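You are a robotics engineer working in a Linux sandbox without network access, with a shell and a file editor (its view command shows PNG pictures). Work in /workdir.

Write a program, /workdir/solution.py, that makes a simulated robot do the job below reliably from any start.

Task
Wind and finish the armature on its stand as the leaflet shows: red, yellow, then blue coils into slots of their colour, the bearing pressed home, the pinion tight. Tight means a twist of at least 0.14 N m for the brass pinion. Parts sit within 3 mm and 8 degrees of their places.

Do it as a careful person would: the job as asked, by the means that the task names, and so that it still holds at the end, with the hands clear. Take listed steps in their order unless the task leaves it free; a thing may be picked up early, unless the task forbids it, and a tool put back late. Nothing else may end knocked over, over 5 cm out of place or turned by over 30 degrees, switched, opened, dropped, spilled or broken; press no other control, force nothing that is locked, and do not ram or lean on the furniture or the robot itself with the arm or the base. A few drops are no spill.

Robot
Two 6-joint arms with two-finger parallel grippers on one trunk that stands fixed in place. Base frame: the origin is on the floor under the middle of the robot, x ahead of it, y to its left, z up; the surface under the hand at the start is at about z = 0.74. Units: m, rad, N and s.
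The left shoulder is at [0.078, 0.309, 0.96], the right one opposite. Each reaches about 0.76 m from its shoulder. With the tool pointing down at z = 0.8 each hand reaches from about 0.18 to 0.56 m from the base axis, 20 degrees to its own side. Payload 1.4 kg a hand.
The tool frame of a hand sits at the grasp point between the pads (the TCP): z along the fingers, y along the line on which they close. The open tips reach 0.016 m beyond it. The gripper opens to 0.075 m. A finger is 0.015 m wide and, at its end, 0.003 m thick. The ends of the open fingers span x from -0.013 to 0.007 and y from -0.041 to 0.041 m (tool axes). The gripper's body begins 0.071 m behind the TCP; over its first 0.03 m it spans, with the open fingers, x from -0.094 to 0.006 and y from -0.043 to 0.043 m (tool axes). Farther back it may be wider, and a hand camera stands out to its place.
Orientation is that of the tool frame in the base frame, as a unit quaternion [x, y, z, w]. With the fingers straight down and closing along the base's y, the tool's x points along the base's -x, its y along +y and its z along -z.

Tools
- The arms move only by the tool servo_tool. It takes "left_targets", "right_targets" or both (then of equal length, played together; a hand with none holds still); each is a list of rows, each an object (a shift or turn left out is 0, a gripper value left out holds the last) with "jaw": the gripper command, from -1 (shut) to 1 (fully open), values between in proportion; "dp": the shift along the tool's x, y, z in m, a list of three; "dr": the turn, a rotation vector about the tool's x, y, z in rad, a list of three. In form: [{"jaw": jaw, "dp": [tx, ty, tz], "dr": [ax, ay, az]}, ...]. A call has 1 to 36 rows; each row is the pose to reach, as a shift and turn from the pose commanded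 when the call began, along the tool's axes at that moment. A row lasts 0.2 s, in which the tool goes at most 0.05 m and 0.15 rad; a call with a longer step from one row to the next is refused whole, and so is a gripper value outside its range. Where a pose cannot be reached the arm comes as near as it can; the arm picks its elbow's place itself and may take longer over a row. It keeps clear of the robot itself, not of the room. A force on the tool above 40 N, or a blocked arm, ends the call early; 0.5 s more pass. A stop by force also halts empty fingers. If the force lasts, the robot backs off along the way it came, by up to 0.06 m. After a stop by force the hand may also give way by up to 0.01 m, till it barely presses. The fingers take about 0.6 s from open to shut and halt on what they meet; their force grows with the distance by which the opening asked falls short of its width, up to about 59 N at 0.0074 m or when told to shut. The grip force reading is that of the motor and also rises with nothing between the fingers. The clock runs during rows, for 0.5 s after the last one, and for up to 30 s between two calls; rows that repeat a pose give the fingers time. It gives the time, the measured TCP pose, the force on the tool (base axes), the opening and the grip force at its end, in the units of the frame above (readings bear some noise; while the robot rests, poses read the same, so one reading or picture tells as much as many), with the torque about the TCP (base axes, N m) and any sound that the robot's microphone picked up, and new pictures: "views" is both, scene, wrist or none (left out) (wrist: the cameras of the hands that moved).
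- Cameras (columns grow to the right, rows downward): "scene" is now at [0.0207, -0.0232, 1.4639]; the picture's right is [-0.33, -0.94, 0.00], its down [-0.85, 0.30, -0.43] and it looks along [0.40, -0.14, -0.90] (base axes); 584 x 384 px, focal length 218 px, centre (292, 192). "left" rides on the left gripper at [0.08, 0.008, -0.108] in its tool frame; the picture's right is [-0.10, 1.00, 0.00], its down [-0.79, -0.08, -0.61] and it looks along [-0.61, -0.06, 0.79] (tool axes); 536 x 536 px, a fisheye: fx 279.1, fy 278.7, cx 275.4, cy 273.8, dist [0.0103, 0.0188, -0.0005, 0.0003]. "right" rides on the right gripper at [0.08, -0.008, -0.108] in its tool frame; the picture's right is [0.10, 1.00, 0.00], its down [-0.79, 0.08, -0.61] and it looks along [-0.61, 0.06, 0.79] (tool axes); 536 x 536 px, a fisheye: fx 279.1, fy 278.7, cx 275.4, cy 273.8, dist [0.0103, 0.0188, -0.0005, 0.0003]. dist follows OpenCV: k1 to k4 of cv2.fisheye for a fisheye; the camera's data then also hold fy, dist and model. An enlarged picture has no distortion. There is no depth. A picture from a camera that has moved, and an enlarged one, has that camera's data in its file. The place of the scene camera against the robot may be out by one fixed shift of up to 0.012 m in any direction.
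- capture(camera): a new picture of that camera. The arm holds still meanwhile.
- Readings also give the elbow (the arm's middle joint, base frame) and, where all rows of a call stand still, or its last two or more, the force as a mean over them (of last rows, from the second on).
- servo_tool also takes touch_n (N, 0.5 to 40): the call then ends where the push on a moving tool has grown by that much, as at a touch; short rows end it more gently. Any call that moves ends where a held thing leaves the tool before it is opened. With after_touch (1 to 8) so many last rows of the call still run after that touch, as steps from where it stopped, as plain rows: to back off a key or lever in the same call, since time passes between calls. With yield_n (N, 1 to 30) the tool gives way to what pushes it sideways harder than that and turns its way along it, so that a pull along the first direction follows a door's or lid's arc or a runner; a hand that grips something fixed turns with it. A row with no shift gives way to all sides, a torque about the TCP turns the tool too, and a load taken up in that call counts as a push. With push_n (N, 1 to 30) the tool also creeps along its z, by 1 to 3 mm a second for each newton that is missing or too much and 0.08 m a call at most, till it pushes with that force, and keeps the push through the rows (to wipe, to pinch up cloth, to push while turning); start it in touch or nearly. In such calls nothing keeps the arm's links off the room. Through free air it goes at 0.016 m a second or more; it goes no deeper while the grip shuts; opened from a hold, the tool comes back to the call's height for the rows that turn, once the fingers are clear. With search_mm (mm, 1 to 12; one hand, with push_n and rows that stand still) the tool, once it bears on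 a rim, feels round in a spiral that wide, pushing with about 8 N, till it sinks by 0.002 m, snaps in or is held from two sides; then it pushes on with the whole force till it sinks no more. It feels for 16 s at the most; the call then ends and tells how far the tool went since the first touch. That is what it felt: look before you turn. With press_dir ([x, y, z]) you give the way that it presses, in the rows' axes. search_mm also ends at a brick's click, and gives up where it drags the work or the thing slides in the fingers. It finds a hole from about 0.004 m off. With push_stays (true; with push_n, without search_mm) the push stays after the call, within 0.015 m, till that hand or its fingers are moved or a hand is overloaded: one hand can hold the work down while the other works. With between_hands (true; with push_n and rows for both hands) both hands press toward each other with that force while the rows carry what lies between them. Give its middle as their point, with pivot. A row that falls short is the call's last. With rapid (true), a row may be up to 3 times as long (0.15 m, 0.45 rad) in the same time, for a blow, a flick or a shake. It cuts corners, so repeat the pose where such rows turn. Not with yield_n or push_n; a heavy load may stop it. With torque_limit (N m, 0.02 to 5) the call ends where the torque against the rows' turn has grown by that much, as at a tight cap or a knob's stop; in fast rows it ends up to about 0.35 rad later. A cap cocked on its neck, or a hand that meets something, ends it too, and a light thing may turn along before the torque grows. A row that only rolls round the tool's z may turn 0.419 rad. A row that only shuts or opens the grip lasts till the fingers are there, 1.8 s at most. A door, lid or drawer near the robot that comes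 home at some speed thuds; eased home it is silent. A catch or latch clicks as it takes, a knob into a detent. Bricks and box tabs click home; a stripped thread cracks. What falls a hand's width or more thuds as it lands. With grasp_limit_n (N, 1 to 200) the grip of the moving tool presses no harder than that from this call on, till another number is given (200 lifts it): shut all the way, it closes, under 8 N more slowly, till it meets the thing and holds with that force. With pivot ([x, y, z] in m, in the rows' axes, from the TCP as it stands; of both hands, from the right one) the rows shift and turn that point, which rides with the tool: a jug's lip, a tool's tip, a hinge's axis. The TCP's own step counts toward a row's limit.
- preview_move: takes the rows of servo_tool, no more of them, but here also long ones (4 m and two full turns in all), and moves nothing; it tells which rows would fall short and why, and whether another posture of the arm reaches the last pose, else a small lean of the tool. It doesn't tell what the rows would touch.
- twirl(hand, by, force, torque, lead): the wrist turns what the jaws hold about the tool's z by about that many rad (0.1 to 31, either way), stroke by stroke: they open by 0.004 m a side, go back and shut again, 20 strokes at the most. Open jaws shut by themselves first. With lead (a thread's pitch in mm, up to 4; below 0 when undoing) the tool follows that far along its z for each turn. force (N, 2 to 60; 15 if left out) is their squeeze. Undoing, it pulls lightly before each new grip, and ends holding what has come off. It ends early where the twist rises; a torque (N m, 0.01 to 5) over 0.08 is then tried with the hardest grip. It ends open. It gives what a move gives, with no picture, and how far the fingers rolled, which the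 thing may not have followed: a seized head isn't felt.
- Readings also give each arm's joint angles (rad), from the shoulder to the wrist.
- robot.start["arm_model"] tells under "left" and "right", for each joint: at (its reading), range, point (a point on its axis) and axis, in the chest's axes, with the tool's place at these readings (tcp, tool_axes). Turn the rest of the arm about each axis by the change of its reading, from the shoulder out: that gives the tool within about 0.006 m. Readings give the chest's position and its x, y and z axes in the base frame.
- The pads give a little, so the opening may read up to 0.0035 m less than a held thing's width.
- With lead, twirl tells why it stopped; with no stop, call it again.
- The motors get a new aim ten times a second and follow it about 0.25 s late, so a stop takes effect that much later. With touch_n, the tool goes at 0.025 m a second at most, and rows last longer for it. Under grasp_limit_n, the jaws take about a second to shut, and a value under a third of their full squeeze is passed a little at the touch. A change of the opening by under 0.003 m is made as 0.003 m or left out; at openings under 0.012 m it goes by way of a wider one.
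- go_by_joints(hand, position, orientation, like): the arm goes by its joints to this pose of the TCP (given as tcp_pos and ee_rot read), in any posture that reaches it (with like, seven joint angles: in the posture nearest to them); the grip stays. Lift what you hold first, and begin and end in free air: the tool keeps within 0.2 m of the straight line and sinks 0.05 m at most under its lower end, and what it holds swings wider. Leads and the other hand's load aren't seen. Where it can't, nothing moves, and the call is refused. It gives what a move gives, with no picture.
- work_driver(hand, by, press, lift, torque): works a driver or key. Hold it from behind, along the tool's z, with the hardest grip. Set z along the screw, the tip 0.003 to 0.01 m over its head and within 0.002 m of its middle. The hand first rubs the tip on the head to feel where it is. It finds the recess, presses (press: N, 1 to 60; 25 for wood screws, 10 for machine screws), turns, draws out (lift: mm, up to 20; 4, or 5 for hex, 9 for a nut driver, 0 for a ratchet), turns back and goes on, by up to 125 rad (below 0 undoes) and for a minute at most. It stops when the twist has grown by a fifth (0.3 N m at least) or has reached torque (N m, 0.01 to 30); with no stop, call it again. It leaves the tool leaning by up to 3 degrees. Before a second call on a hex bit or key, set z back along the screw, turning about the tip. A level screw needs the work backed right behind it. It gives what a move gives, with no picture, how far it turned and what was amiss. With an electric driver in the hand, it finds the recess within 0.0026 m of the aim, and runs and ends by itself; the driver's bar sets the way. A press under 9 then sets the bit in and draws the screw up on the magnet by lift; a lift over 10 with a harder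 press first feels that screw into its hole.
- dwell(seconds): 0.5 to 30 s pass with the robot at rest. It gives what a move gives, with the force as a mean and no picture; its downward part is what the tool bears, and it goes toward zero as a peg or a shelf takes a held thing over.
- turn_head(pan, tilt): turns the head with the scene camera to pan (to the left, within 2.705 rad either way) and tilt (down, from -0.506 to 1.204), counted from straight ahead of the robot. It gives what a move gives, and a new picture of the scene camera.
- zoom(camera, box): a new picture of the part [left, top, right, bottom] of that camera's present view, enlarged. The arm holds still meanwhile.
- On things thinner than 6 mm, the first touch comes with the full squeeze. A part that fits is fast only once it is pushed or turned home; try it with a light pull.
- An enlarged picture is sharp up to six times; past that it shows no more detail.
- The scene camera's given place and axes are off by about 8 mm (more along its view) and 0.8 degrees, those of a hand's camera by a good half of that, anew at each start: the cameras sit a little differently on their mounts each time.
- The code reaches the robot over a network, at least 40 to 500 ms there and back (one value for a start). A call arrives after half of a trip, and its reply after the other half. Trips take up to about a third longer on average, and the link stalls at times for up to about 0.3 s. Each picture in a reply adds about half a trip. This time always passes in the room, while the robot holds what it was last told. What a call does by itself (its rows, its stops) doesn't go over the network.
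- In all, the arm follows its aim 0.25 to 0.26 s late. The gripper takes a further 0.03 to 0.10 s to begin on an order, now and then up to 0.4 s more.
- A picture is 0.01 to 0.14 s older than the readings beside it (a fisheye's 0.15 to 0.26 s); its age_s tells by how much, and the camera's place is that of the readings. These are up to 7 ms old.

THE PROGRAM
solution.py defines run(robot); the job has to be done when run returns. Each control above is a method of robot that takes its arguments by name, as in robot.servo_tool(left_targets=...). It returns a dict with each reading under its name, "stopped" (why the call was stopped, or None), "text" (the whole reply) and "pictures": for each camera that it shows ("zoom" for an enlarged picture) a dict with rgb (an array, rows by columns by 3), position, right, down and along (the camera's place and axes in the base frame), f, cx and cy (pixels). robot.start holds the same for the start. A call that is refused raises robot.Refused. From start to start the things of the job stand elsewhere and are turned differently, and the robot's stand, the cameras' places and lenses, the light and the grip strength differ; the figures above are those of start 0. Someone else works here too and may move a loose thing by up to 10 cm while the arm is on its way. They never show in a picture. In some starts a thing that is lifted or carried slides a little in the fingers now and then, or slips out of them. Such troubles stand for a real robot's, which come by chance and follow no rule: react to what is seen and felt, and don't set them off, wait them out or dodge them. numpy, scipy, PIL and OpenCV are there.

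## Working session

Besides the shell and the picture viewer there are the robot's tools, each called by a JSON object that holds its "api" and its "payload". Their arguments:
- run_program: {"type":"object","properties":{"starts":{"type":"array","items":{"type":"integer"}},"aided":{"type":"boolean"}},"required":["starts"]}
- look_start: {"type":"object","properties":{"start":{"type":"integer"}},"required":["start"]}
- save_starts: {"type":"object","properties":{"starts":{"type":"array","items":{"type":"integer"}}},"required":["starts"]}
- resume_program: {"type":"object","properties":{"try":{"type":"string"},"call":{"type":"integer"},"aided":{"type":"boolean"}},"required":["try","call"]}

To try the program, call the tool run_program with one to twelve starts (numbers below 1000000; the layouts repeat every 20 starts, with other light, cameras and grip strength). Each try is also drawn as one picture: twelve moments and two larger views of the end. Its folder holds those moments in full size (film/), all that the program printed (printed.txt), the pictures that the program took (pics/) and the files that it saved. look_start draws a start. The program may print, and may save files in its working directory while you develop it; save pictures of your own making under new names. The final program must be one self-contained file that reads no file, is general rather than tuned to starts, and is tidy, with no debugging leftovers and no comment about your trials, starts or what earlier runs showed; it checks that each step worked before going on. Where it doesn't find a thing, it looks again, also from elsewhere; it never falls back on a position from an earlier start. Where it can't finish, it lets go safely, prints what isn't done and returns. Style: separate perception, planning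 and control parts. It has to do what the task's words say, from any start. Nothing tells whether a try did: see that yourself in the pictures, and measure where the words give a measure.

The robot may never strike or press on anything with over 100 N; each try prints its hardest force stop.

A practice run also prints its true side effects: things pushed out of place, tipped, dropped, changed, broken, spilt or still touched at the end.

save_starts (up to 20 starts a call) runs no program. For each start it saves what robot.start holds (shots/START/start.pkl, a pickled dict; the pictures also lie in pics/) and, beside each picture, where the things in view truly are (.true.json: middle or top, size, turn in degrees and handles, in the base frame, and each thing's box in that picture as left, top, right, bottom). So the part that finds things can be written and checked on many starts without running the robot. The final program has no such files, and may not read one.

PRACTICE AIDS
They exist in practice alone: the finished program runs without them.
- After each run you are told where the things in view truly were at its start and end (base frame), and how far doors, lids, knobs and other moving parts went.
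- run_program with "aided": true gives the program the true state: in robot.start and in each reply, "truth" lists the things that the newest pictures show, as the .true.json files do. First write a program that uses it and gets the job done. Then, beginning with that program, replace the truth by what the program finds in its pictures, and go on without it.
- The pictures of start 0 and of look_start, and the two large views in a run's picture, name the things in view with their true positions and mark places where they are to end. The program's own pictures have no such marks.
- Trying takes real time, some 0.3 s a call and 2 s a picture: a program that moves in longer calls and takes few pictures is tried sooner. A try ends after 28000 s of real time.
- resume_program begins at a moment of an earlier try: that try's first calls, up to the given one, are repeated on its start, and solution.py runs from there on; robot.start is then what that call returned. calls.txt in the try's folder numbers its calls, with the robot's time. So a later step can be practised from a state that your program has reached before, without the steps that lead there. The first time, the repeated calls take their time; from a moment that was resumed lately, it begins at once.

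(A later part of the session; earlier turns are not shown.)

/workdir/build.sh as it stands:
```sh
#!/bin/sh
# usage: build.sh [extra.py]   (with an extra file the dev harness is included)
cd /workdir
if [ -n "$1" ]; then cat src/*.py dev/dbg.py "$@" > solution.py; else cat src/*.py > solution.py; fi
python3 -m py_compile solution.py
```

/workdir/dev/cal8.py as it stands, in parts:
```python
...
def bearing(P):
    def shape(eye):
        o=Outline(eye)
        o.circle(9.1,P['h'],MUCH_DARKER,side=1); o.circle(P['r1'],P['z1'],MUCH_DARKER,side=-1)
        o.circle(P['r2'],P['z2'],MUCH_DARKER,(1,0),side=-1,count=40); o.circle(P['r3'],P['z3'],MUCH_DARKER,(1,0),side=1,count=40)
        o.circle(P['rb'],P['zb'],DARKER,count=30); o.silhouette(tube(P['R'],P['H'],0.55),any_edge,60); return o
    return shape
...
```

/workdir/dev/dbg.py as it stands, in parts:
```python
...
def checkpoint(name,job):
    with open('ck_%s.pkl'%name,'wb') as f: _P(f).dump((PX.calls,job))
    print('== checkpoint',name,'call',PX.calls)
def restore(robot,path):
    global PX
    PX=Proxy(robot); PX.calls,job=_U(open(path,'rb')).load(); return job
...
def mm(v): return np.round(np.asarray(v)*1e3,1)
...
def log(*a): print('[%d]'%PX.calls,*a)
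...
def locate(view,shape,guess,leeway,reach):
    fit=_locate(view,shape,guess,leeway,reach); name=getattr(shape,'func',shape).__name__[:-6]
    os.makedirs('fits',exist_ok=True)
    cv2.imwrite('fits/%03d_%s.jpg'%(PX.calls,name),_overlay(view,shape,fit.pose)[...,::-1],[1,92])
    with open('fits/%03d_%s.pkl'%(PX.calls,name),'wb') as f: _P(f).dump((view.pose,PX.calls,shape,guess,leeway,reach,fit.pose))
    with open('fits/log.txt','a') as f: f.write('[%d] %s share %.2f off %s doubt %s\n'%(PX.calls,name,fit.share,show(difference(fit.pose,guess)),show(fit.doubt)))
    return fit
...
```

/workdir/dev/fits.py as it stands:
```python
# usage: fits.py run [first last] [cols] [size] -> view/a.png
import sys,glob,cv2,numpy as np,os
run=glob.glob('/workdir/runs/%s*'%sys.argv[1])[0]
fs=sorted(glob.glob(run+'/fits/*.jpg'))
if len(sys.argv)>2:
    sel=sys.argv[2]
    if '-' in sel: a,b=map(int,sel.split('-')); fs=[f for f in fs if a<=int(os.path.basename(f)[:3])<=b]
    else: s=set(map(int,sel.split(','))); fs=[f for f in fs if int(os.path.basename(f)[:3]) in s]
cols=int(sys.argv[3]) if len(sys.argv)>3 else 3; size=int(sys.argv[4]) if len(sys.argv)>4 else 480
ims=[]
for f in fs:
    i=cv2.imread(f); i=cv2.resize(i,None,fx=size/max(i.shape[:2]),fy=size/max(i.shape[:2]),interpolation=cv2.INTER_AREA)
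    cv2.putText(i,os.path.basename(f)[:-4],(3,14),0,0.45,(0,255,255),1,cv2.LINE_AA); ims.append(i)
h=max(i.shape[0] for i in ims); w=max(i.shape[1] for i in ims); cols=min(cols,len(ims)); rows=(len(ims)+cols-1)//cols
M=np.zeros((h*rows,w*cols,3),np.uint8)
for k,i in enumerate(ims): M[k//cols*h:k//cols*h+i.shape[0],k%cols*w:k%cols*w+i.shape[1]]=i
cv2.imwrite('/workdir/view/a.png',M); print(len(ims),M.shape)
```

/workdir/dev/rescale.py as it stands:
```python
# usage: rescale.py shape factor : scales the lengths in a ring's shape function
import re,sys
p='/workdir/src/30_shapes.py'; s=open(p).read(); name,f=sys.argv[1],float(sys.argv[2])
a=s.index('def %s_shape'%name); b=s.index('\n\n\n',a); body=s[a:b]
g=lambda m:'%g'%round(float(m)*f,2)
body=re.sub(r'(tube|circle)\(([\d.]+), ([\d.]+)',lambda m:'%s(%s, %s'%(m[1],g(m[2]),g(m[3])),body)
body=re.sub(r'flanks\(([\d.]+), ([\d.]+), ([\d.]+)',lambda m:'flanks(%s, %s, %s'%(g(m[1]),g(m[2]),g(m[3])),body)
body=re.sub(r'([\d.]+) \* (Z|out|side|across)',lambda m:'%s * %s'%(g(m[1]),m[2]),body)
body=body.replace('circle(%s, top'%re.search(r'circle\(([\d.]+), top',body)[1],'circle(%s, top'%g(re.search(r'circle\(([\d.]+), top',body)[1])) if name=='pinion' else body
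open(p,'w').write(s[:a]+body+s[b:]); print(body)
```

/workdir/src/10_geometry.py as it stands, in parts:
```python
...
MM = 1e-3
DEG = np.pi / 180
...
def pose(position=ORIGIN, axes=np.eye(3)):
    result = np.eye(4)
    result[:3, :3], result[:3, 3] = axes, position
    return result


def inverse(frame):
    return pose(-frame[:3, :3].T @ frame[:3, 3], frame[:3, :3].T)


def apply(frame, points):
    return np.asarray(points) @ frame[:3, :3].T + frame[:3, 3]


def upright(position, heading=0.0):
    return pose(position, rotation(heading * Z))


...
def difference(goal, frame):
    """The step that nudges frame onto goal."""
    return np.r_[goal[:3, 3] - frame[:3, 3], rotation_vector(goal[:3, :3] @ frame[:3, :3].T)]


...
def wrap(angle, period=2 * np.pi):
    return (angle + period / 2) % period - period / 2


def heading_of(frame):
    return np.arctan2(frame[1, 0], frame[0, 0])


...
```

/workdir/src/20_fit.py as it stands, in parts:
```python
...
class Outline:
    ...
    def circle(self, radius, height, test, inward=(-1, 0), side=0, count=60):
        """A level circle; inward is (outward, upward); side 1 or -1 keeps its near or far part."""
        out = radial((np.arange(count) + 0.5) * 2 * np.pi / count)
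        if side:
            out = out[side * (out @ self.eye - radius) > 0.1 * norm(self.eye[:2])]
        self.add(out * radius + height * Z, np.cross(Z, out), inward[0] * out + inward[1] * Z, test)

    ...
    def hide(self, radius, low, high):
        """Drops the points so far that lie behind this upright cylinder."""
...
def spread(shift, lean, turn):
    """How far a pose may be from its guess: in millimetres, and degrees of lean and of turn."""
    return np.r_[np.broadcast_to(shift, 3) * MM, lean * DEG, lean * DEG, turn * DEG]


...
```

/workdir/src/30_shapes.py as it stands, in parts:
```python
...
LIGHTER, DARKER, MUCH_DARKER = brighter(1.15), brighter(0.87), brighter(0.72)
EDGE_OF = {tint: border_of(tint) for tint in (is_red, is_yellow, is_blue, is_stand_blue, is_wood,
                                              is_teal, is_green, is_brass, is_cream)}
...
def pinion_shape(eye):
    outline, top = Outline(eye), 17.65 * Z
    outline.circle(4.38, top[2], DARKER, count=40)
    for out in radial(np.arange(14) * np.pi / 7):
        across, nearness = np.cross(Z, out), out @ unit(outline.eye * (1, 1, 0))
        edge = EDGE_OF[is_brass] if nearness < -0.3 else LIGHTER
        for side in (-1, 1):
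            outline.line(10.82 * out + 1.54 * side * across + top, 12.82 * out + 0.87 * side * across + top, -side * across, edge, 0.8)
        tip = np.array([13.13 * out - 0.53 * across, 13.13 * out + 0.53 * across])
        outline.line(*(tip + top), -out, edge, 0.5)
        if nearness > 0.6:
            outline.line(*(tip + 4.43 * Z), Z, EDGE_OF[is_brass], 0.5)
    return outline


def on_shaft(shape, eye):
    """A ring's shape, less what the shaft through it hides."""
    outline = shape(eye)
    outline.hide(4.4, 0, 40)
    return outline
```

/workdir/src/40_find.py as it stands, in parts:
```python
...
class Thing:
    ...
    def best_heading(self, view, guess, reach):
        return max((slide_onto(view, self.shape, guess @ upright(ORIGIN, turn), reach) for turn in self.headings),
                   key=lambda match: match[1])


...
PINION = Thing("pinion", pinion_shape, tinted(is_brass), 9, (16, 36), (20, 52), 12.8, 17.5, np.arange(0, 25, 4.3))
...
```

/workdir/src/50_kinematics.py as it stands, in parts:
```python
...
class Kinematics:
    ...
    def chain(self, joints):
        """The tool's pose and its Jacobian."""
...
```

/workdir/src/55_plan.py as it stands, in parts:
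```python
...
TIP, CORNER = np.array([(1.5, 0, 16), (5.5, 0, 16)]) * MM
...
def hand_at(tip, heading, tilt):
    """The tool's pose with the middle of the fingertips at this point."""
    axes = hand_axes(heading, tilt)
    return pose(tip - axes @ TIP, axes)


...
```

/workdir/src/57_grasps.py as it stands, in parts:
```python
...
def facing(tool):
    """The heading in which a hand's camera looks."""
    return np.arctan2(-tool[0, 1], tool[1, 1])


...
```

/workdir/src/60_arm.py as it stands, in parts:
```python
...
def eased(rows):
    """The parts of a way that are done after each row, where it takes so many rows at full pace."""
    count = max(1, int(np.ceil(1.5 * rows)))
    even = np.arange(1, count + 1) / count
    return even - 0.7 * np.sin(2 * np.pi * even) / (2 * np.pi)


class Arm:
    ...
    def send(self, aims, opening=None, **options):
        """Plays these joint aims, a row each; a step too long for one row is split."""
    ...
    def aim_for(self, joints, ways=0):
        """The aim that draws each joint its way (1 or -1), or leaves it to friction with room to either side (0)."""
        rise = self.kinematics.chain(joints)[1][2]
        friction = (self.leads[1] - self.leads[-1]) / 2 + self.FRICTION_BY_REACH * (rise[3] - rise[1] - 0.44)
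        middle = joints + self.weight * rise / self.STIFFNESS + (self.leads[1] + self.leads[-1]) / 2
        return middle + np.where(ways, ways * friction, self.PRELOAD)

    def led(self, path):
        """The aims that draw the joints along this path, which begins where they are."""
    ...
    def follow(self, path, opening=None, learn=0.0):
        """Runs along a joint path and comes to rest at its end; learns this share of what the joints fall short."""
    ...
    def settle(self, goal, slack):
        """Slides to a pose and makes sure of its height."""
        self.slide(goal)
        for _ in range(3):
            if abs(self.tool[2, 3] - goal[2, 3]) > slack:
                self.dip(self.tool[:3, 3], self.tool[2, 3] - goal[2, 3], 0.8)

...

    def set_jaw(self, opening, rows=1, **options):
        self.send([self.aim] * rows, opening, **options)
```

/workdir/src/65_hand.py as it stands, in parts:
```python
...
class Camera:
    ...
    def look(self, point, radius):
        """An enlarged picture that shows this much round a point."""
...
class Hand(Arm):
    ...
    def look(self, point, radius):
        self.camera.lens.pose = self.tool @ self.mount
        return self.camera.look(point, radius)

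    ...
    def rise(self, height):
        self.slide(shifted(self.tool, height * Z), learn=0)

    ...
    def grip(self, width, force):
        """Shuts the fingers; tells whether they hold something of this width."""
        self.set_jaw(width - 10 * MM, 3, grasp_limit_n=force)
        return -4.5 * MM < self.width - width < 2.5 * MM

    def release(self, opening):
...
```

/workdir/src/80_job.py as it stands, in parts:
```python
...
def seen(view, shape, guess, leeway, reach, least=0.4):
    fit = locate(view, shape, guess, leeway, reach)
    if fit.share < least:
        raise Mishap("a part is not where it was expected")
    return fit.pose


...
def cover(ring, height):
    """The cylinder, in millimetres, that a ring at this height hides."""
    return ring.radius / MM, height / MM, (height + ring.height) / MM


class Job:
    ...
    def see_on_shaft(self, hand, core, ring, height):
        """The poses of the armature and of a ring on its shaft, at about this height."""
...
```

```bash
cd /workdir && head -32 runs/033_start0/printed.txt; python3 dev/fits.py 033 428,432,441,464,496,520 4 400
```

```text
[428]   seated 0.80 z 60.21 turn 6.2 core [-1.5 -0.5  0.2] [0.1 0.1 0.1] scale 0.9954
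[430] back [-0.9  7.3 15.2 -1.7  1.2 -8.7]
[432]   seated 0.79 z 60.15 turn 6.3 core [-2.2 -1.5  0.8] [-0.1  0.2  0.2] scale 0.9942
[432]   tip off [3.2 2.9 6.4]
[433]   width 24.8 13.7
[435]   stroke [-1.3 10.2 -3.1  1.3 -5.9  4.8] [-0.04, 0.08, 0.1] [-1.2 -0.2  0.5] w 24.6
[438]   seated 0.37 z 59.39 turn 8.1 core [-1.3 -1.4  0.6] [-0.   0.1 -0.6] scale 0.9958
== checkpoint s0 call 438
[440] back [-2.3  7.9 18.8 -4.3  1.4 -6.5]
[442]   seated 0.75 z 59.47 turn 8.2 core [-2.2 -1.4  0.7] [-0.1  0.2 -0.6] scale 0.9947
[442]   tip off [3.3 2.7 8. ]
[443]   width 24.6 11.0
[445]   stroke [ -1.5  14.9 -10.    4.2  -8.9   3.7] [-0.02, 0.09, 0.06] [-2.9 -1.2  0.2] w 24.8
[448]   seated 0.38 z 58.89 turn 11.9 core [-1.3 -1.4  0.3] [-0.1  0.1 -0.7] scale 0.9947
== checkpoint s1 call 448
[450] back [-2.3  9.5 16.4 -3.7  1.1 -6.5]
[450]   tip off [2.2 2.6 8.2]
[451]   width 24.6 11.5
[453]   stroke [-1.6 15.9 -8.3  0.8 -3.8  6.5] [-0.01, -0.04, 0.12] [-6.8 -4.3 -0.1] w 24.2
[456]   seated 0.35 z 58.10 turn -1.0 core [-1.6 -0.9  0.3] [-0.1  0.1 -0.9] scale 0.9963
== checkpoint s2 call 456
[458] back [-1.1  7.3 18.6 -2.1  4.8 -4.9]
[458]   tip off [3.  3.2 7.8]
[459]   width 24.3 5.8
[461]   stroke [ -1.3  12.9 -15.5   6.8  -6.    5.4] [0.02, -0.01, 0.06] [-5.4 -3.1  0.4] w 24.3
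[464]   seated 0.37 z 57.56 turn 1.1 core [-1.1 -0.7  0.2] [-0.   0.1 -0.7] scale 0.9949
== checkpoint s3 call 464
[466] back [-1.4  6.4 20.  -5.3  3.2 -5.5]
[466]   tip off [2.6 2.8 7.7]
[467]   width 24.1 12.0
[469]   stroke [-0.3 16.4 -8.4  0.  -6.9  9.3] [-0.02, 0.05, 0.05] [-3.6 -1.9  0.8] w 24.1
[472]   seated 0.35 z 57.00 turn 1.8 core [-1.2 -0.7  0.3] [-0.   0.1 -0.7] scale 0.9950
10 (1200, 1600, 3)
```

View /workdir/view/a.png

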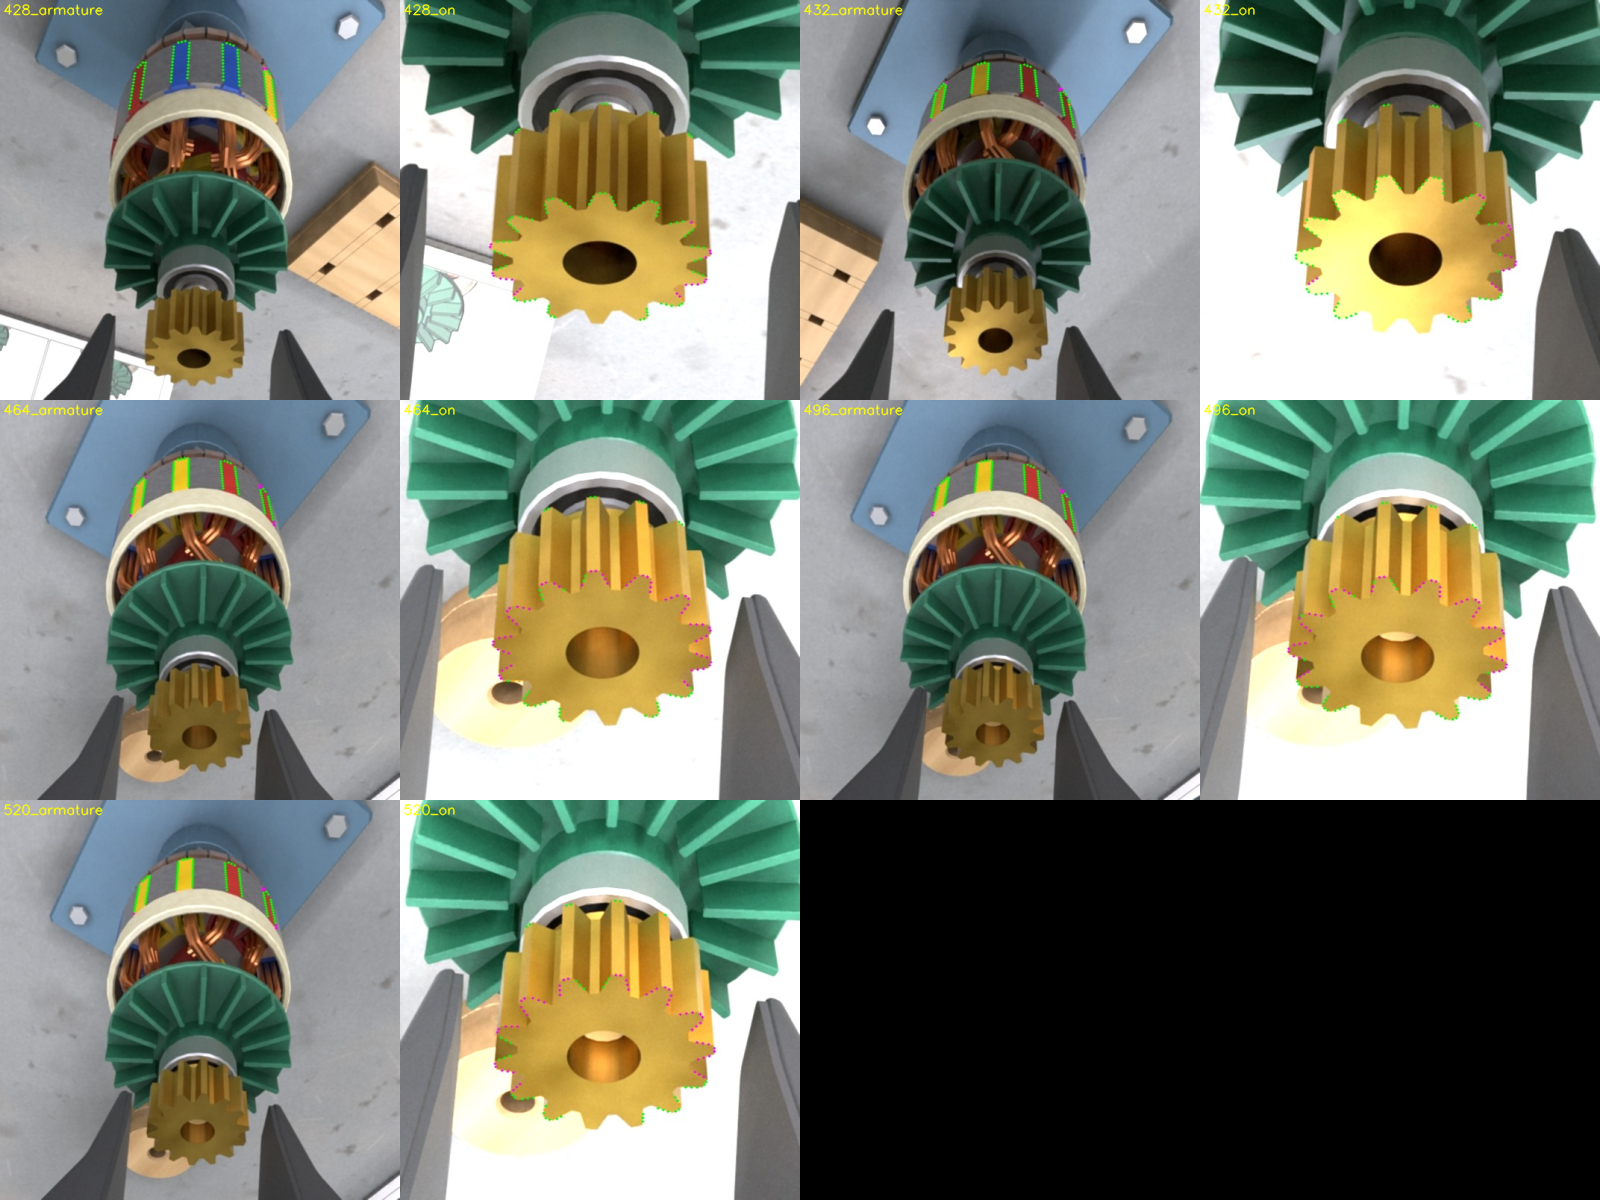

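```bash
cd /workdir && python3 dev/rescale.py pinion 0.995 >/dev/null && python3 - <<'E'
import re
p='/workdir/src/30_shapes.py'; s=open(p).read()
s=s.replace("edge = EDGE_OF[is_brass] if nearness < -0.3 else LIGHTER","edge = EDGE_OF[is_brass] if nearness < -0.3 else any_edge")
s=s.replace("outline.circle(4.36, top[2], DARKER, count=40)","outline.circle(4.36, top[2], any_edge, count=40)")
s=s.replace('''    outline.hide(4.4, 0, 40)
    return outline''','''    if shape is not pinion_shape:
        outline.hide(4.4, 0, 40)
    return outline''')
open(p,'w').write(s)
p='/workdir/src/60_arm.py'; s=open(p).read()
s=s.replace('''    def set_jaw(''','''    def swung(self, point, turn, pace):
        """The path that turns the hand about the upright through a point while shoulder and elbow stand still."""
        free, weights = [0, 3, 4, 5], np.array([1, 1, 0.2, 0.03, 0.03, 0.3])
        path, joints = [], self.joints.copy()
        for share in eased(abs(turn) / pace):
            goal = upright(point, share * turn) @ pose(-point) @ self.tool
            for _ in range(3):
                tool, jacobian = self.kinematics.chain(joints)
                joints[free] += np.linalg.lstsq(jacobian[:, free] * weights[:, None], difference(goal, tool) * weights, rcond=None)[0]
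            path.append(joints.copy())
        return path

    def set_jaw(''')
open(p,'w').write(s)
E
grep -n "def pinion_shape" -A6 src/30_shapes.py
cat > dev/e23.py <<'E'
def run(robot):
    j=restore(robot,'/workdir/runs/033_start0/ck_s10.pkl'); b=j.bench; hand=j.right; ring=PINION
    hand.set_jaw(0.036)
    core=b.places['core']; bearing=hand.kinematics.bearing(core[:3,3]); z=0.0552
    core,frame=j.see_on_shaft(hand,core,ring,z)
    tip=apply(core,(z+0.007)*Z)
    hand.settle(hand_at(tip,facing(hand.tool),10*DEG),1*MM); log('tip off',mm(apply(hand.tool,TIP)-tip))
    path=hand.swung(apply(hand.tool,TIP),bearing+60*DEG-facing(hand.tool),0.12); hand.follow(path); log('back',mm(path[-1]-hand.joints),'tip off',mm(apply(hand.tool,TIP)-tip))
    core,frame=j.see_on_shaft(hand,core,ring,z); tip=apply(core,(z+0.007)*Z); log('tip off',mm(apply(hand.tool,TIP)-tip))
    checkpoint('before',j)
    def steps(n,step,look):
        path=hand.swung(apply(hand.tool,TIP),-n*step,step/20); q0=hand.joints.copy(); path=np.array([q0]+path); aims=np.array(hand.led(path))
        for k in range(1,n+1):
            i=np.searchsorted(path[:,5],q0[5]+k*step*0.999); i=min(i,len(aims)-1)
            hand.send([aims[i]]*2)
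            log('J6 %.1f lag %.1f'%((hand.joints[5]-q0[5])*1e3,(hand.aim-hand.joints)[5]*1e3),hand.reply['right_torque'],'w %.1f'%(hand.width/MM),hand.reply['right_finger_force'])
            if look and k%look==0: j.see_on_shaft(hand,core,ring,z)
            if hand.reply.get('heard'): break
        hand.send([hand.aim_for(hand.joints)]*2)
    steps(4,0.01,0)
    hand.grip(2*ring.radius,35)
    steps(12,0.01,4)
    steps(12,0.03,3)
    hand.release(0.036); j.see_on_shaft(hand,core,ring,z)
E
./build.sh dev/e23.py
```

```text
206:def pinion_shape(eye):
207-    outline, top = Outline(eye), 17.56 * Z
208-    outline.circle(4.36, top[2], any_edge, count=40)
209-    for out in radial(np.arange(14) * np.pi / 7):
210-        across, nearness = np.cross(Z, out), out @ unit(outline.eye * (1, 1, 0))
211-        edge = EDGE_OF[is_brass] if nearness < -0.3 else any_edge
212-        for side in (-1, 1):
```

{"api": "resume_program", "payload": {"try": "033_start0", "call": 520}}

```text
start 0: the program ran to its end; ended at 1329 s after 58 calls; force stops 0; side effects: none; picture: runs/034_start0/film.png
truly, at the start (base frame, m): unwound core middle [0.53, -0.26, 0.828], turned -70.0 degrees; red sleeved coil middle [0.495, 0.038, 0.768], turned 0.0 degrees; red sleeved coil middle [0.495, 0.08, 0.768], turned 0.0 degrees; yellow sleeved coil middle [0.495, 0.122, 0.772], turned 0.0 degrees; yellow sleeved coil middle [0.495, 0.164, 0.772], turned 0.0 degrees; blue sleeved coil middle [0.495, 0.206, 0.776], turned 0.0 degrees; blue sleeved coil middle [0.495, 0.248, 0.776], turned 0.0 degrees; binding band middle [0.587, -0.376, 0.746], turned -82.0 degrees; shaft collar middle [0.541, -0.127, 0.744], turned -74.0 degrees; cooling fan middle [0.365, -0.255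, 0.745], turned -73.0 degrees; ball bearing middle [0.405, -0.44, 0.744], turned -118.0 degrees; brass pinion middle [0.394, -0.352, 0.749], turned -117.0 degrees
truly, at the end (base frame, m): unwound core middle [0.455, -0.1, 0.833], turned -92.0 degrees; red sleeved coil middle [0.463, -0.101, 0.834], turned -92.0 degrees; red sleeved coil middle [0.446, -0.099, 0.834], turned 88.0 degrees; yellow sleeved coil middle [0.45, -0.107, 0.838], turned 148.0 degrees; blue sleeved coil middle [0.45, -0.093, 0.842], turned 28.0 degrees; blue sleeved coil middle [0.458, -0.108, 0.842], turned -152.0 degrees; binding band middle [0.454, -0.099, 0.852], turned -49.0 degrees; cooling fan middle [0.454, -0.1, 0.887], turned -59.0 degrees; ball bearing middle [0.454, -0.1, 0.897], turned -72.0 degrees; brass pinion middle [0.454, -0.1, 0.91], turned -84.0 degrees; leaflet middle [0.801, -0.17, 0.873], turned -84.0 degrees
0.1  0.1 -2.2] scale 0.9981
[525] tip off [1.5 0.8 0. ]
[527] back [-1.9  0.2  1.9 -6.5  3.  -1.4] tip off [-0.2  1.6  0.8]
[529]   seated 0.73 z 54.94 turn 16.7 core [-1.6 -0.4  0.8] [-0.1  0.2 -2.3] scale 1.0005
[529] tip off [0.2 1.6 0.5]
== checkpoint before call 529
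[530] J6 13.9 lag 11.7 [0.06, -0.03, 0.1] w 35.7 0.1
[531] J6 19.0 lag 16.7 [0.01, 0.07, 0.1] w 35.7 0.0
[532] J6 25.8 lag 19.8 [0.02, 0.06, 0.06] w 35.7 0.0
[533] J6 39.9 lag 15.0 [0.02, 0.04, 0.06] w 35.7 0.0
[536] J6 0.8 lag 24.6 [0.01, -0.01, 0.06] w 24.2 31.0
[537] J6 2.9 lag 32.7 [-0.01, 0.07, 0.11] w 24.2 31.4
[538] J6 9.8 lag 35.8 [0.03, 0.03, 0.24] w 24.2 31.4
[539] J6 13.9 lag 41.6 [0.03, 0.06, 0.3] w 24.2 31.4
[541]   seated 0.80 z 54.99 turn 16.7 core [-2.4 -0.4  0.8] [-0.1 -0.1 -2.5] scale 1.0005
[542] J6 21.8 lag 43.8 [0.07, 0.03, 0.29] w 24.2 32.1
[543] J6 34.9 lag 40.8 [0.03, 0.09, 0.31] w 24.2 31.8
[544] J6 40.1 lag 45.5 [0.07, 0.04, 0.28] w 24.1 31.4
[545] J6 53.9 lag 41.8 [0.04, 0.08, 0.26] w 24.1 31.1
[547]   seated 0.86 z 55.26 turn 16.0 core [-2.4 -0.1  0.9] [-0.2 -0.1 -2.4] scale 1.0000
[548] J6 63.1 lag 42.2 [0.05, 0.04, 0.26] w 24.1 30.9
[549] J6 71.0 lag 44.3 [0.02, 0.06, 0.28] w 24.0 30.7
[550] J6 82.3 lag 42.9 [0.06, 0.03, 0.22] w 24.0 30.2
[551] J6 91.7 lag 41.9 [0.01, 0.02, 0.26] w 23.9 35.4
[553]   seated 0.88 z 55.47 turn 16.0 core [-1.9 -0.7  1. ] [-0.3 -0.2 -2.5] scale 0.9979
[555] J6 6.6 lag 39.0 [0.04, 0.06, 0.27] w 23.9 34.8
[556] J6 30.1 lag 45.8 [0.04, 0.12, 0.31] w 23.8 34.8
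[557] J6 59.0 lag 46.9 [0.02, 0.09, 0.28] w 23.6 33.4
[559]   seated 0.89 z 55.71 turn 15.1 core [-2.  -0.3  0.8] [-0.2 -0.2 -2.6] scale 0.9951
[560] J6 87.3 lag 48.0 [0.04, 0.09, 0.3] w 23.6 33.9
[561] J6 122.0 lag 43.5 [0.05, 0.08, 0.33] w 23.6 33.7
[562] J6 146.9 lag 48.4 [0.05, 0.07, 0.33] w 23.6 33.6
[564]   seated 0.86 z 55.79 turn 12.1 core [-1.8 -0.8  0.9] [-0.2 -0.3 -2.6] scale 0.9947
[565] J6 179.8 lag 46.8 [0.02, 0.12, 0.34] w 23.6 33.8
[566] J6 203.9 lag 52.3 [0.05, 0.09, 0.33] w 23.6 33.4
[567] J6 234.2 lag 51.5 [0.05, 0.06, 0.33] w 23.6 33.6
[569]   seated 0.84 z 55.87 turn 7.5 core [-1.4 -1.4  0.9] [-0.3 -0.4 -2.8] scale 0.9939
[570] J6 259.6 lag 56.2 [-0.01, 0.03, 0.43] w 23.6 34.1
[571] J6 281.0 lag 64.2 [0.04, 0.05, 0.5] w 23.8 34.1
[572] J6 296.5 lag 70.7 [-0.02, 0.06, 0.6] w 23.8 34.2
[574]   seated 0.81 z 55.79 turn 6.3 core [-1.3 -1.1  0.6] [-0.4 -0.4 -3. ] scale 0.9943
[578]   seated 0.88 z 54.69 turn 6.4 core [-1.6 -1.1  1. ] [-0.2 -0.2 -2.5] scale 1.0032
```

```bash
cd /workdir && cat > dev/e24.py <<'E'
def run(robot):
    j=restore(robot,'/workdir/runs/033_start0/ck_s7.pkl'); b=j.bench; hand=j.right; ring=PINION
    hand.set_jaw(0.036)
    core=b.places['core']; bearing=hand.kinematics.bearing(core[:3,3]); z=0.0552
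    core,frame=j.see_on_shaft(hand,core,ring,z)
    tip=apply(core,(z+0.007)*Z)
    hand.settle(hand_at(tip,facing(hand.tool),10*DEG),1*MM)
    path=hand.swung(apply(hand.tool,TIP),bearing+80*DEG-facing(hand.tool),0.12); hand.follow(path)
    def steps(n,step,look):
        path=hand.swung(apply(hand.tool,TIP),-n*step,step/20); q0=hand.joints.copy(); path=np.array([q0]+path); aims=np.array(hand.led(path))
        for k in range(1,n+1):
            i=np.searchsorted(path[:,5],q0[5]+k*step*0.999); i=min(i,len(aims)-1)
            hand.send([aims[i]]*2)
            s='J6 %.1f lag %.0f tz %.2f w %.1f'%((hand.joints[5]-q0[5])/DEG,(hand.aim-hand.joints)[5]*1e3,hand.reply['right_torque'][2],hand.width/MM)
            if look and k%look==0:
                v=hand.look(apply(core,0.064*Z),0.024); c=seen(hand.look(apply(core,0.025*Z),0.055),partial(armature_shape,j.fitted+[cover(ring,z)]),core,spread(6,0.5,2),0.008,0.3)
                f=locate(v,ring.shape,ring.best_heading(v,c@pose(z*Z),0.003)[0],spread(3,0.5,5),0.002); s+=' turn %.1f z %.2f'%(wrap(heading_of(inverse(c)@f.pose)/DEG,360/14),(inverse(c)@f.pose)[2,3]/MM)
            log(s)
            if hand.reply.get('heard'): break
        hand.send([hand.aim_for(hand.joints)]*2)
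    hand.grip(2*ring.radius,200)
    steps(45,0.05,2)
    hand.release(0.036); j.see_on_shaft(hand,core,ring,z)
E
./build.sh dev/e24.py
```

```text
(no output)
```

{"api": "resume_program", "payload": {"try": "033_start0", "call": 496}}

```text
start 0: the program ran to its end; ended at 1282 s after 100 calls; force stops 0; side effects: none; picture: runs/035_start0/film.png
truly, at the start (base frame, m): unwound core middle [0.53, -0.26, 0.828], turned -70.0 degrees; red sleeved coil middle [0.495, 0.038, 0.768], turned 0.0 degrees; red sleeved coil middle [0.495, 0.08, 0.768], turned 0.0 degrees; yellow sleeved coil middle [0.495, 0.122, 0.772], turned 0.0 degrees; yellow sleeved coil middle [0.495, 0.164, 0.772], turned 0.0 degrees; blue sleeved coil middle [0.495, 0.206, 0.776], turned 0.0 degrees; blue sleeved coil middle [0.495, 0.248, 0.776], turned 0.0 degrees; binding band middle [0.587, -0.376, 0.746], turned -82.0 degrees; shaft collar middle [0.541, -0.127, 0.744], turned -74.0 degrees; cooling fan middle [0.365, -0.255, 0.745], turned -73.0 degrees; ball bearing middle [0.405, -0.44, 0.744], turned -118.0 degrees; brass pinion middle [0.394, -0.352, 0.749], turned -117.0 degrees
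truly, at the end (base frame, m): unwound core middle [0.452, -0.097, 0.833], turned -90.0 degrees; red sleeved coil middle [0.444, -0.096, 0.834], turned 89.0 degrees; yellow sleeved coil middle [0.456, -0.089, 0.838], turned -30.0 degrees; yellow sleeved coil middle [0.448, -0.103, 0.838], turned 150.0 degrees; blue sleeved coil middle [0.448, -0.089, 0.842], turned 30.0 degrees; blue sleeved coil middle [0.456, -0.102, 0.843], turned -150.0 degrees; binding band middle [0.453, -0.095, 0.852], turned -45.0 degrees; cooling fan middle [0.45, -0.095, 0.887], turned -54.0 degrees; ball bearing middle [0.45, -0.094, 0.897], turned -69.0 degrees; brass pinion middle [0.449, -0.094, 0.91], turned -82.0 degrees; leaflet middle [0.801, -0.17, 0.873], turned -84.0 degrees
[499]   seated 0.84 z 55.18 turn 5.7 core [-1.1 -0.6  0.9] [ 0.  -0.1 -2.3] scale 0.9990
[504] J6 2.0 lag 31 tz 0.17 w 24.3
[507] J6 4.8 lag 32 tz 0.19 w 24.3 turn 1.9 z 55.33
[508] J6 7.4 lag 37 tz 0.16 w 24.3
[511] J6 10.4 lag 33 tz 0.25 w 24.2 turn -3.4 z 55.25
[512] J6 13.2 lag 35 tz 0.24 w 24.2
[515] J6 15.9 lag 38 tz 0.26 w 24.2 turn -8.7 z 55.19
[516] J6 18.5 lag 42 tz 0.33 w 24.2
[519] J6 21.4 lag 43 tz 0.36 w 24.2 turn 11.8 z 55.08
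[520] J6 24.3 lag 42 tz 0.34 w 24.2
[523] J6 27.0 lag 45 tz 0.34 w 24.2 turn 6.7 z 55.17
[524] J6 28.0 lag 76 tz 0.62 w 24.2
[527] J6 31.0 lag 74 tz 0.63 w 24.1 turn 6.1 z 55.21
[528] J6 34.6 lag 61 tz 0.54 w 23.9
[531] J6 38.1 lag 52 tz 0.42 w 23.6 turn 6.2 z 55.25
[532] J6 40.6 lag 56 tz 0.46 w 23.6
[535] J6 42.5 lag 74 tz 0.62 w 23.6 turn 6.2 z 55.27
[536] J6 44.3 lag 93 tz 0.80 w 23.6
[539] J6 46.4 lag 106 tz 0.93 w 23.8 turn 6.2 z 55.25
[540] J6 49.3 lag 105 tz 0.86 w 24.0
[543] J6 52.7 lag 96 tz 0.83 w 24.1 turn 6.0 z 55.10
[544] J6 56.0 lag 88 tz 0.73 w 24.2
[547] J6 59.3 lag 82 tz 0.69 w 24.1 turn 6.1 z 55.20
[548] J6 62.7 lag 71 tz 0.58 w 24.0
[551] J6 66.1 lag 60 tz 0.45 w 23.8 turn 6.1 z 55.03
[552] J6 69.0 lag 61 tz 0.48 w 23.6
[555] J6 71.0 lag 77 tz 0.60 w 23.5 turn 6.2 z 55.22
[556] J6 73.0 lag 92 tz 0.73 w 23.5
[559] J6 75.3 lag 101 tz 0.88 w 23.6 turn 6.1 z 55.25
[560] J6 78.3 lag 100 tz 0.83 w 23.6
[563] J6 81.4 lag 95 tz 0.81 w 23.8 turn 6.1 z 55.03
[564] J6 84.7 lag 86 tz 0.51 w 23.8
[567] J6 89.2 lag 57 tz 0.43 w 23.2 turn 6.1 z 54.88
[568] J6 91.4 lag 70 tz 0.59 w 23.0
[571] J6 93.6 lag 82 tz 0.68 w 22.9 turn 6.0 z 54.88
[572] J6 95.9 lag 91 tz 0.74 w 22.9
   [573] STOPPED stopped in row 2 (right hand): the held thing left the tool; the commanded pose is now the measured one
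[575] J6 102.9 lag 0 tz 0.07 w 13.2 turn 6.2 z 54.56
[576] J6 105.7 lag 19 tz 0.06 w 16.3
[579] J6 108.4 lag 22 tz 0.08 w 16.3 turn 6.3 z 54.70
[580] J6 111.4 lag 20 tz 0.13 w 16.3
[583] J6 114.0 lag 24 tz 0.08 w 16.3 turn 6.2 z 54.62
[584] J6 116.9 lag 23 tz 0.05 w 16.3
[587] J6 119.8 lag 23 tz 0.09 w 16.3 turn 6.3 z 54.53
[588] J6 122.9 lag 18 tz 0.09 w 16.2
[591] J6 125.2 lag 23 tz 0.11 w 16.2 turn 6.2 z 54.56
[592] J6 125.4 lag 18 tz 0.09 w 16.2
[596]   seated 0.78 z 49.88 turn 6.3 core [-3.4  2.1  1.5] [-1.   0.  -0.2] scale 1.0408
```

```bash
cd /workdir && cat dev/moves.py; python3 dev/moves.py 032 393-421 runs/031_start0/ck_pinion_over.pkl; python3 dev/moves.py 031 357-372 runs/031_start0/ck_pinion_over.pkl
```

```text
exec(open('/workdir/dev/dv.py').read())
run=rundir(sys.argv[1]); a,b=map(int,sys.argv[2].split('-'))
_,j=loadck(sys.argv[3]); H={h.side:h for h in j.hands}
f=open(run+'/moves.pkl','rb')
while True:
    try: call,side,q0,path,q1,leads,w,learn,aim=pickle.load(f)
    except EOFError: break
    if a<=call<=b:
        K=H[side].kinematics; print(call,side,len(path),'dq',np.round((path[-1]-q0)*1e3),'miss',np.round((q1-path[-1])*1e3),np.round(np.degrees(q1)))
        if len(sys.argv)>4:
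            for q in path[::3]: T=K.forward(q); print('    ',np.round(T[:3,3]*1e3),round(facing(T)/DEG),round(180-lean_of(T)/DEG),'%.0f'%(j.bench.obstacles.clearance(apply(T,hand_points(0.075)))*1e3))
395 right 1 dq [0. 0. 0. 3. 0. 0.] miss [-0. -4.  7.  6.  2.  1.] [26. 29. 77. 55. 89.  3.]
398 right 1 dq [  0.   0.   0. -13.   1.   0.] miss [ 0.  0. -0.  2. -1.  0.] [26. 29. 77. 54. 89.  3.]
401 right 1 dq [ 0.  0.  0. -1.  1.  0.] miss [ 0.  0. -1.  2. -1.  0.] [26. 29. 77. 54. 89.  3.]
404 right 1 dq [ 0.  0.  0. -1.  1.  0.] miss [-0. -0. -0.  1. -1. -0.] [26. 29. 77. 54. 89.  3.]
407 right 1 dq [ 0.  0.  0. -1.  2.  0.] miss [ 0. -0. -0.  1. -1.  0.] [26. 29. 77. 54. 89.  3.]
410 right 1 dq [ 0.  0.  0. -1.  2.  0.] miss [-0. -0.  0.  0. -2. -0.] [26. 29. 77. 54. 89.  3.]
413 right 1 dq [ 0.  0.  0. -1.  3.  0.] miss [ 1. -0. -0.  1.  2. -0.] [26. 29. 77. 54. 89.  3.]
416 right 1 dq [ 0.  0.  0. -1. -2.  0.] miss [ 0. -0. -0.  1. -0.  0.] [26. 29. 77. 54. 89.  3.]
417 right 4 dq [ 0. 21.  0.  0.  0.  0.] miss [ 1.  1. -0.  0.  2.  0.] [26. 30. 77. 54. 89.  3.]
420 right 2 dq [ 0. 12.  0.  0.  0.  0.] miss [ 1. -7. -0. -1.  0. -0.] [26. 30. 77. 54. 89.  3.]
357 right 2 dq [ 0. -9.  0.  0.  0.  0.] miss [-1.  5.  0. -0. -2. -0.] [27. 42. 59. 69. 89.  2.]
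361 right 1 dq [-1. -9.  7. -5.  1. -1.] miss [ 1. -1.  9. -9. -1.  1.] [27. 42. 60. 68. 90.  2.]
362 right 1 dq [ 0. -4.  0.  0.  0.  0.] miss [ 0.  3. -1. -0.  2.  2.] [27. 42. 60. 68. 90.  3.]
363 right 1 dq [ 0. -3.  0.  0.  0.  0.] miss [-0. -1.  0. -0. -0. -0.] [27. 41. 60. 68. 90.  2.]
364 right 1 dq [0. 0. 0. 3. 2. 0.] miss [ 0.  0.  0. -3.  1.  0.] [27. 41. 60. 68. 90.  3.]
365 right 1 dq [ 0.  0.  0.  3. -1.  0.] miss [ 0.  1. -1.  5.  1.  0.] [27. 41. 60. 69. 90.  3.]
366 right 1 dq [ 0.  0.  0. -4. -0.  0.] miss [-0. -1.  0. -4.  0. -0.] [27. 41. 60. 68. 90.  3.]
367 right 1 dq [ 0.  0.  0.  4. -1.  0.] miss [ 0. -0. -0.  6. -0.  0.] [27. 41. 60. 69. 90.  3.]
368 right 1 dq [ 0.  0.  0. -6.  1.  0.] miss [ 0. -0.  0.  4. -0.  0.] [27. 41. 60. 69. 90.  3.]
369 right 1 dq [ 0.  0.  0. -5.  1.  0.] miss [-0. -0. -1.  1. -1. -0.] [27. 41. 60. 68. 90.  3.]
371 right 3 dq [ 0. 18.  0.  0.  0.  0.] miss [-1. -5. -1.  0. -0. -0.] [27. 42. 60. 68. 90.  3.]
```

```bash
cd /workdir && cat > dev/e25.py <<'E'
def run(robot):
    j=restore(robot,'/workdir/runs/031_start0/ck_pinion_over.pkl'); b=j.bench; hand=j.right
    hand.set_jaw(None); hand.rise(0.01)
    q0=hand.joints.copy(); a0=hand.aim_for(q0); e=np.array([0,0,0,1,0.7,0.])
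    out=[]
    for lead in list(np.arange(20,48,1.5))+[20,0]+list(-np.arange(2,40,1.5)):
        hand.send([a0+e*lead*1e-3]); out.append('%.1f:%.1f/%.1f'%(lead,*((hand.joints-q0)[3:5]*1e3)))
    log(' '.join(out)); log(hand.leads)
E
./build.sh dev/e25.py
```

```text
(no output)
```

{"api": "resume_program", "payload": {"try": "031_start0", "call": 392}}

```text
start 0: the program ran to its end; ended at 945 s after 49 calls; force stops 0; side effects: wind pinion is still touched; picture: runs/036_start0/film.png
truly, at the start (base frame, m): unwound core middle [0.53, -0.26, 0.828], turned -70.0 degrees; red sleeved coil middle [0.495, 0.038, 0.768], turned 0.0 degrees; red sleeved coil middle [0.495, 0.08, 0.768], turned 0.0 degrees; yellow sleeved coil middle [0.495, 0.122, 0.772], turned 0.0 degrees; yellow sleeved coil middle [0.495, 0.164, 0.772], turned 0.0 degrees; blue sleeved coil middle [0.495, 0.206, 0.776], turned 0.0 degrees; blue sleeved coil middle [0.495, 0.248, 0.776], turned 0.0 degrees; binding band middle [0.587, -0.376, 0.746], turned -82.0 degrees; shaft collar middle [0.541, -0.127, 0.744], turned -74.0 degrees; cooling fan middle [0.365, -0.255, 0.745], turned -73.0 degrees; ball bearing middle [0.405, -0.44, 0.744], turned -118.0 degrees; brass pinion middle [0.394, -0.352, 0.749], turned -117.0 degrees
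truly, at the end (base frame, m): unwound core middle [0.455, -0.1, 0.832], turned -90.0 degrees; red sleeved coil middle [0.463, -0.1, 0.834], turned -90.0 degrees; red sleeved coil middle [0.447, -0.1, 0.834], turned 91.0 degrees; yellow sleeved coil middle [0.459, -0.093, 0.838], turned -29.0 degrees; yellow sleeved coil middle [0.451, -0.107, 0.838], turned 151.0 degrees; blue sleeved coil middle [0.451, -0.093, 0.842], turned 31.0 degrees; blue sleeved coil middle [0.46, -0.107, 0.842], turned -150.0 degrees; binding band middle [0.456, -0.099, 0.852], turned -46.0 degrees; cooling fan middle [0.455, -0.101, 0.887], turned -56.0 degrees; ball bearing middle [0.455, -0.1, 0.897], turned -69.0 degrees; brass pinion middle [0.461, -0.096, 0.937], turned -81.0 degrees; leaflet middle [0.801, -0.17, 0.873], turned -84.0 degrees
[441] 20.0:-0.1/3.5 21.5:-0.3/3.6 23.0:1.0/4.8 24.5:1.1/5.1 26.0:1.1/5.1 27.5:1.1/4.9 29.0:1.1/4.9 30.5:7.8/10.3 32.0:7.9/10.3 33.5:7.6/10.5 35.0:7.7/10.5 36.5:7.8/10.4 38.0:7.9/15.5 39.5:7.5/17.4 41.0:7.6/17.5 42.5:7.7/17.5 44.0:16.6/17.7 45.5:18.1/17.3 47.0:18.2/17.3 20.0:16.8/15.6 0.0:16.7/14.3 -2.0:16.7/14.3 -3.5:16.3/12.4 -5.0:16.3/12.4 -6.5:16.3/12.4 -8.0:16.2/12.5 -9.5:16.7/12.5 -11.0:16.6/12.5 -12.5:9.6/12.2 -14.0:9.5/11.9 -15.5:9.5/11.9 -17.0:9.3/11.9 -18.5:4.8/8.2 -20.0:0.8/7.0 -21.5:0.8/7.0 -23.0:-0.2/7.0 -24.5:-0.3/7.0 -26.0:-0.3/7.4 -27.5:-9.8/1.4 -29.0:-9.8/1.4 -30.5:-9.8/1.0 -32.0:-11.3/0.9 -33.5:-11.3/0.9 -35.0:-11.4/0.4 -36.5:-11.7/0.5 -38.0:-14.3/0.1 -39.5:-21.2/-5.3
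[441] {-1: array([-0.01, -0.04, -0.03, -0.03, -0.02, -0.02]), 1: array([0.01, 0.03, 0.02, 0.03, 0.02, 0.02])}
```

```bash
cd /workdir && cat > dev/e26.py <<'E'
def run(robot):
    j=restore(robot,'/workdir/runs/031_start0/ck_pinion_over.pkl'); b=j.bench; hand=j.right
    hand.set_jaw(None); hand.rise(0.01)
    q0=hand.joints.copy(); e=np.array([0,0,0,1,1,0.])
    for name,back,ramp in (('A',0.010,[1]),('B',0.014,[0.6,1]),('C',0.020,[0.5,0.85,1])):
        out=[]
        for t in (0,0,0,1,2,3,4,5,6,7,8,8,8,4,4):
            goal=hand.joints*(1-e)+e*(q0+t*1e-3)
            aims=[hand.aim_for(goal-back*e,-e)]*2+[hand.aim_for(goal-back*(1-s)*e,e) for s in ramp]+[hand.aim_for(goal,e)]*1+[hand.aim_for(goal)]
            hand.send(aims); out.append('%d:%.1f/%.1f'%(t,*((hand.joints-goal)[3:5]*1e3)))
        log(name,' '.join(out),mm(hand.joints-q0))
E
./build.sh dev/e26.py
```

```text
(no output)
```

{"api": "resume_program", "payload": {"try": "031_start0", "call": 392}}

```text
start 0: the program ran to its end; ended at 987 s after 47 calls; force stops 0; side effects: wind pinion is still touched; picture: runs/037_start0/film.png
truly, at the start (base frame, m): unwound core middle [0.53, -0.26, 0.828], turned -70.0 degrees; red sleeved coil middle [0.495, 0.038, 0.768], turned 0.0 degrees; red sleeved coil middle [0.495, 0.08, 0.768], turned 0.0 degrees; yellow sleeved coil middle [0.495, 0.122, 0.772], turned 0.0 degrees; yellow sleeved coil middle [0.495, 0.164, 0.772], turned 0.0 degrees; blue sleeved coil middle [0.495, 0.206, 0.776], turned 0.0 degrees; blue sleeved coil middle [0.495, 0.248, 0.776], turned 0.0 degrees; binding band middle [0.587, -0.376, 0.746], turned -82.0 degrees; shaft collar middle [0.541, -0.127, 0.744], turned -74.0 degrees; cooling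 fan middle [0.365, -0.255, 0.745], turned -73.0 degrees; ball bearing middle [0.405, -0.44, 0.744], turned -118.0 degrees; brass pinion middle [0.394, -0.352, 0.749], turned -117.0 degrees
truly, at the end (base frame, m): unwound core middle [0.455, -0.1, 0.832], turned -90.0 degrees; red sleeved coil middle [0.463, -0.1, 0.834], turned -90.0 degrees; red sleeved coil middle [0.447, -0.1, 0.834], turned 91.0 degrees; yellow sleeved coil middle [0.459, -0.093, 0.838], turned -29.0 degrees; yellow sleeved coil middle [0.451, -0.107, 0.838], turned 151.0 degrees; blue sleeved coil middle [0.451, -0.093, 0.842], turned 31.0 degrees; blue sleeved coil middle [0.46, -0.107, 0.842], turned -150.0 degrees; binding band middle [0.456, -0.099, 0.852], turned -46.0 degrees; cooling fan middle [0.455, -0.101, 0.887], turned -56.0 degrees; ball bearing middle [0.455, -0.1, 0.897], turned -69.0 degrees; brass pinion middle [0.456, -0.096, 0.937], turned -81.0 degrees; leaflet middle [0.801, -0.17, 0.873], turned -84.0 degrees
[409] A 0:-4.1/1.3 0:-0.6/-0.1 0:2.7/-1.9 1:0.0/0.4 2:-2.6/1.3 3:-2.0/-1.7 4:0.5/-2.2 5:-5.3/0.4 6:-1.2/-3.1 7:-0.2/-6.7 8:1.9/-2.4 8:1.4/-4.3 8:-1.2/-2.5 4:-3.6/-3.5 4:-1.3/-2.7 [ 3.1 -0.4 -3.4  2.7  1.3  1.3]
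[424] B 0:0.7/0.0 0:0.9/0.0 0:-2.2/-1.9 1:1.5/0.1 2:-2.3/-0.5 3:-7.4/-1.6 4:-1.4/-3.4 5:-0.5/-1.3 6:-1.6/1.9 7:4.9/0.4 8:-3.4/-0.7 8:-5.6/4.3 8:-0.8/-0.8 4:3.7/1.2 4:-4.5/1.4 [ 6.1 -2.4 -3.6 -0.5  5.4  2.9]
[439] C 0:-4.4/1.5 0:0.3/-2.1 0:2.2/-1.8 1:-0.4/-2.7 2:-6.4/-0.6 3:1.6/0.2 4:-1.6/-2.6 5:-0.7/0.6 6:0.4/-0.6 7:-2.3/0.9 8:-0.7/-0.7 8:-5.4/2.3 8:3.4/0.3 4:-0.8/-3.6 4:-2.9/-1.0 [ 8.9 -2.8 -5.1  1.1  3.   4.8]
```

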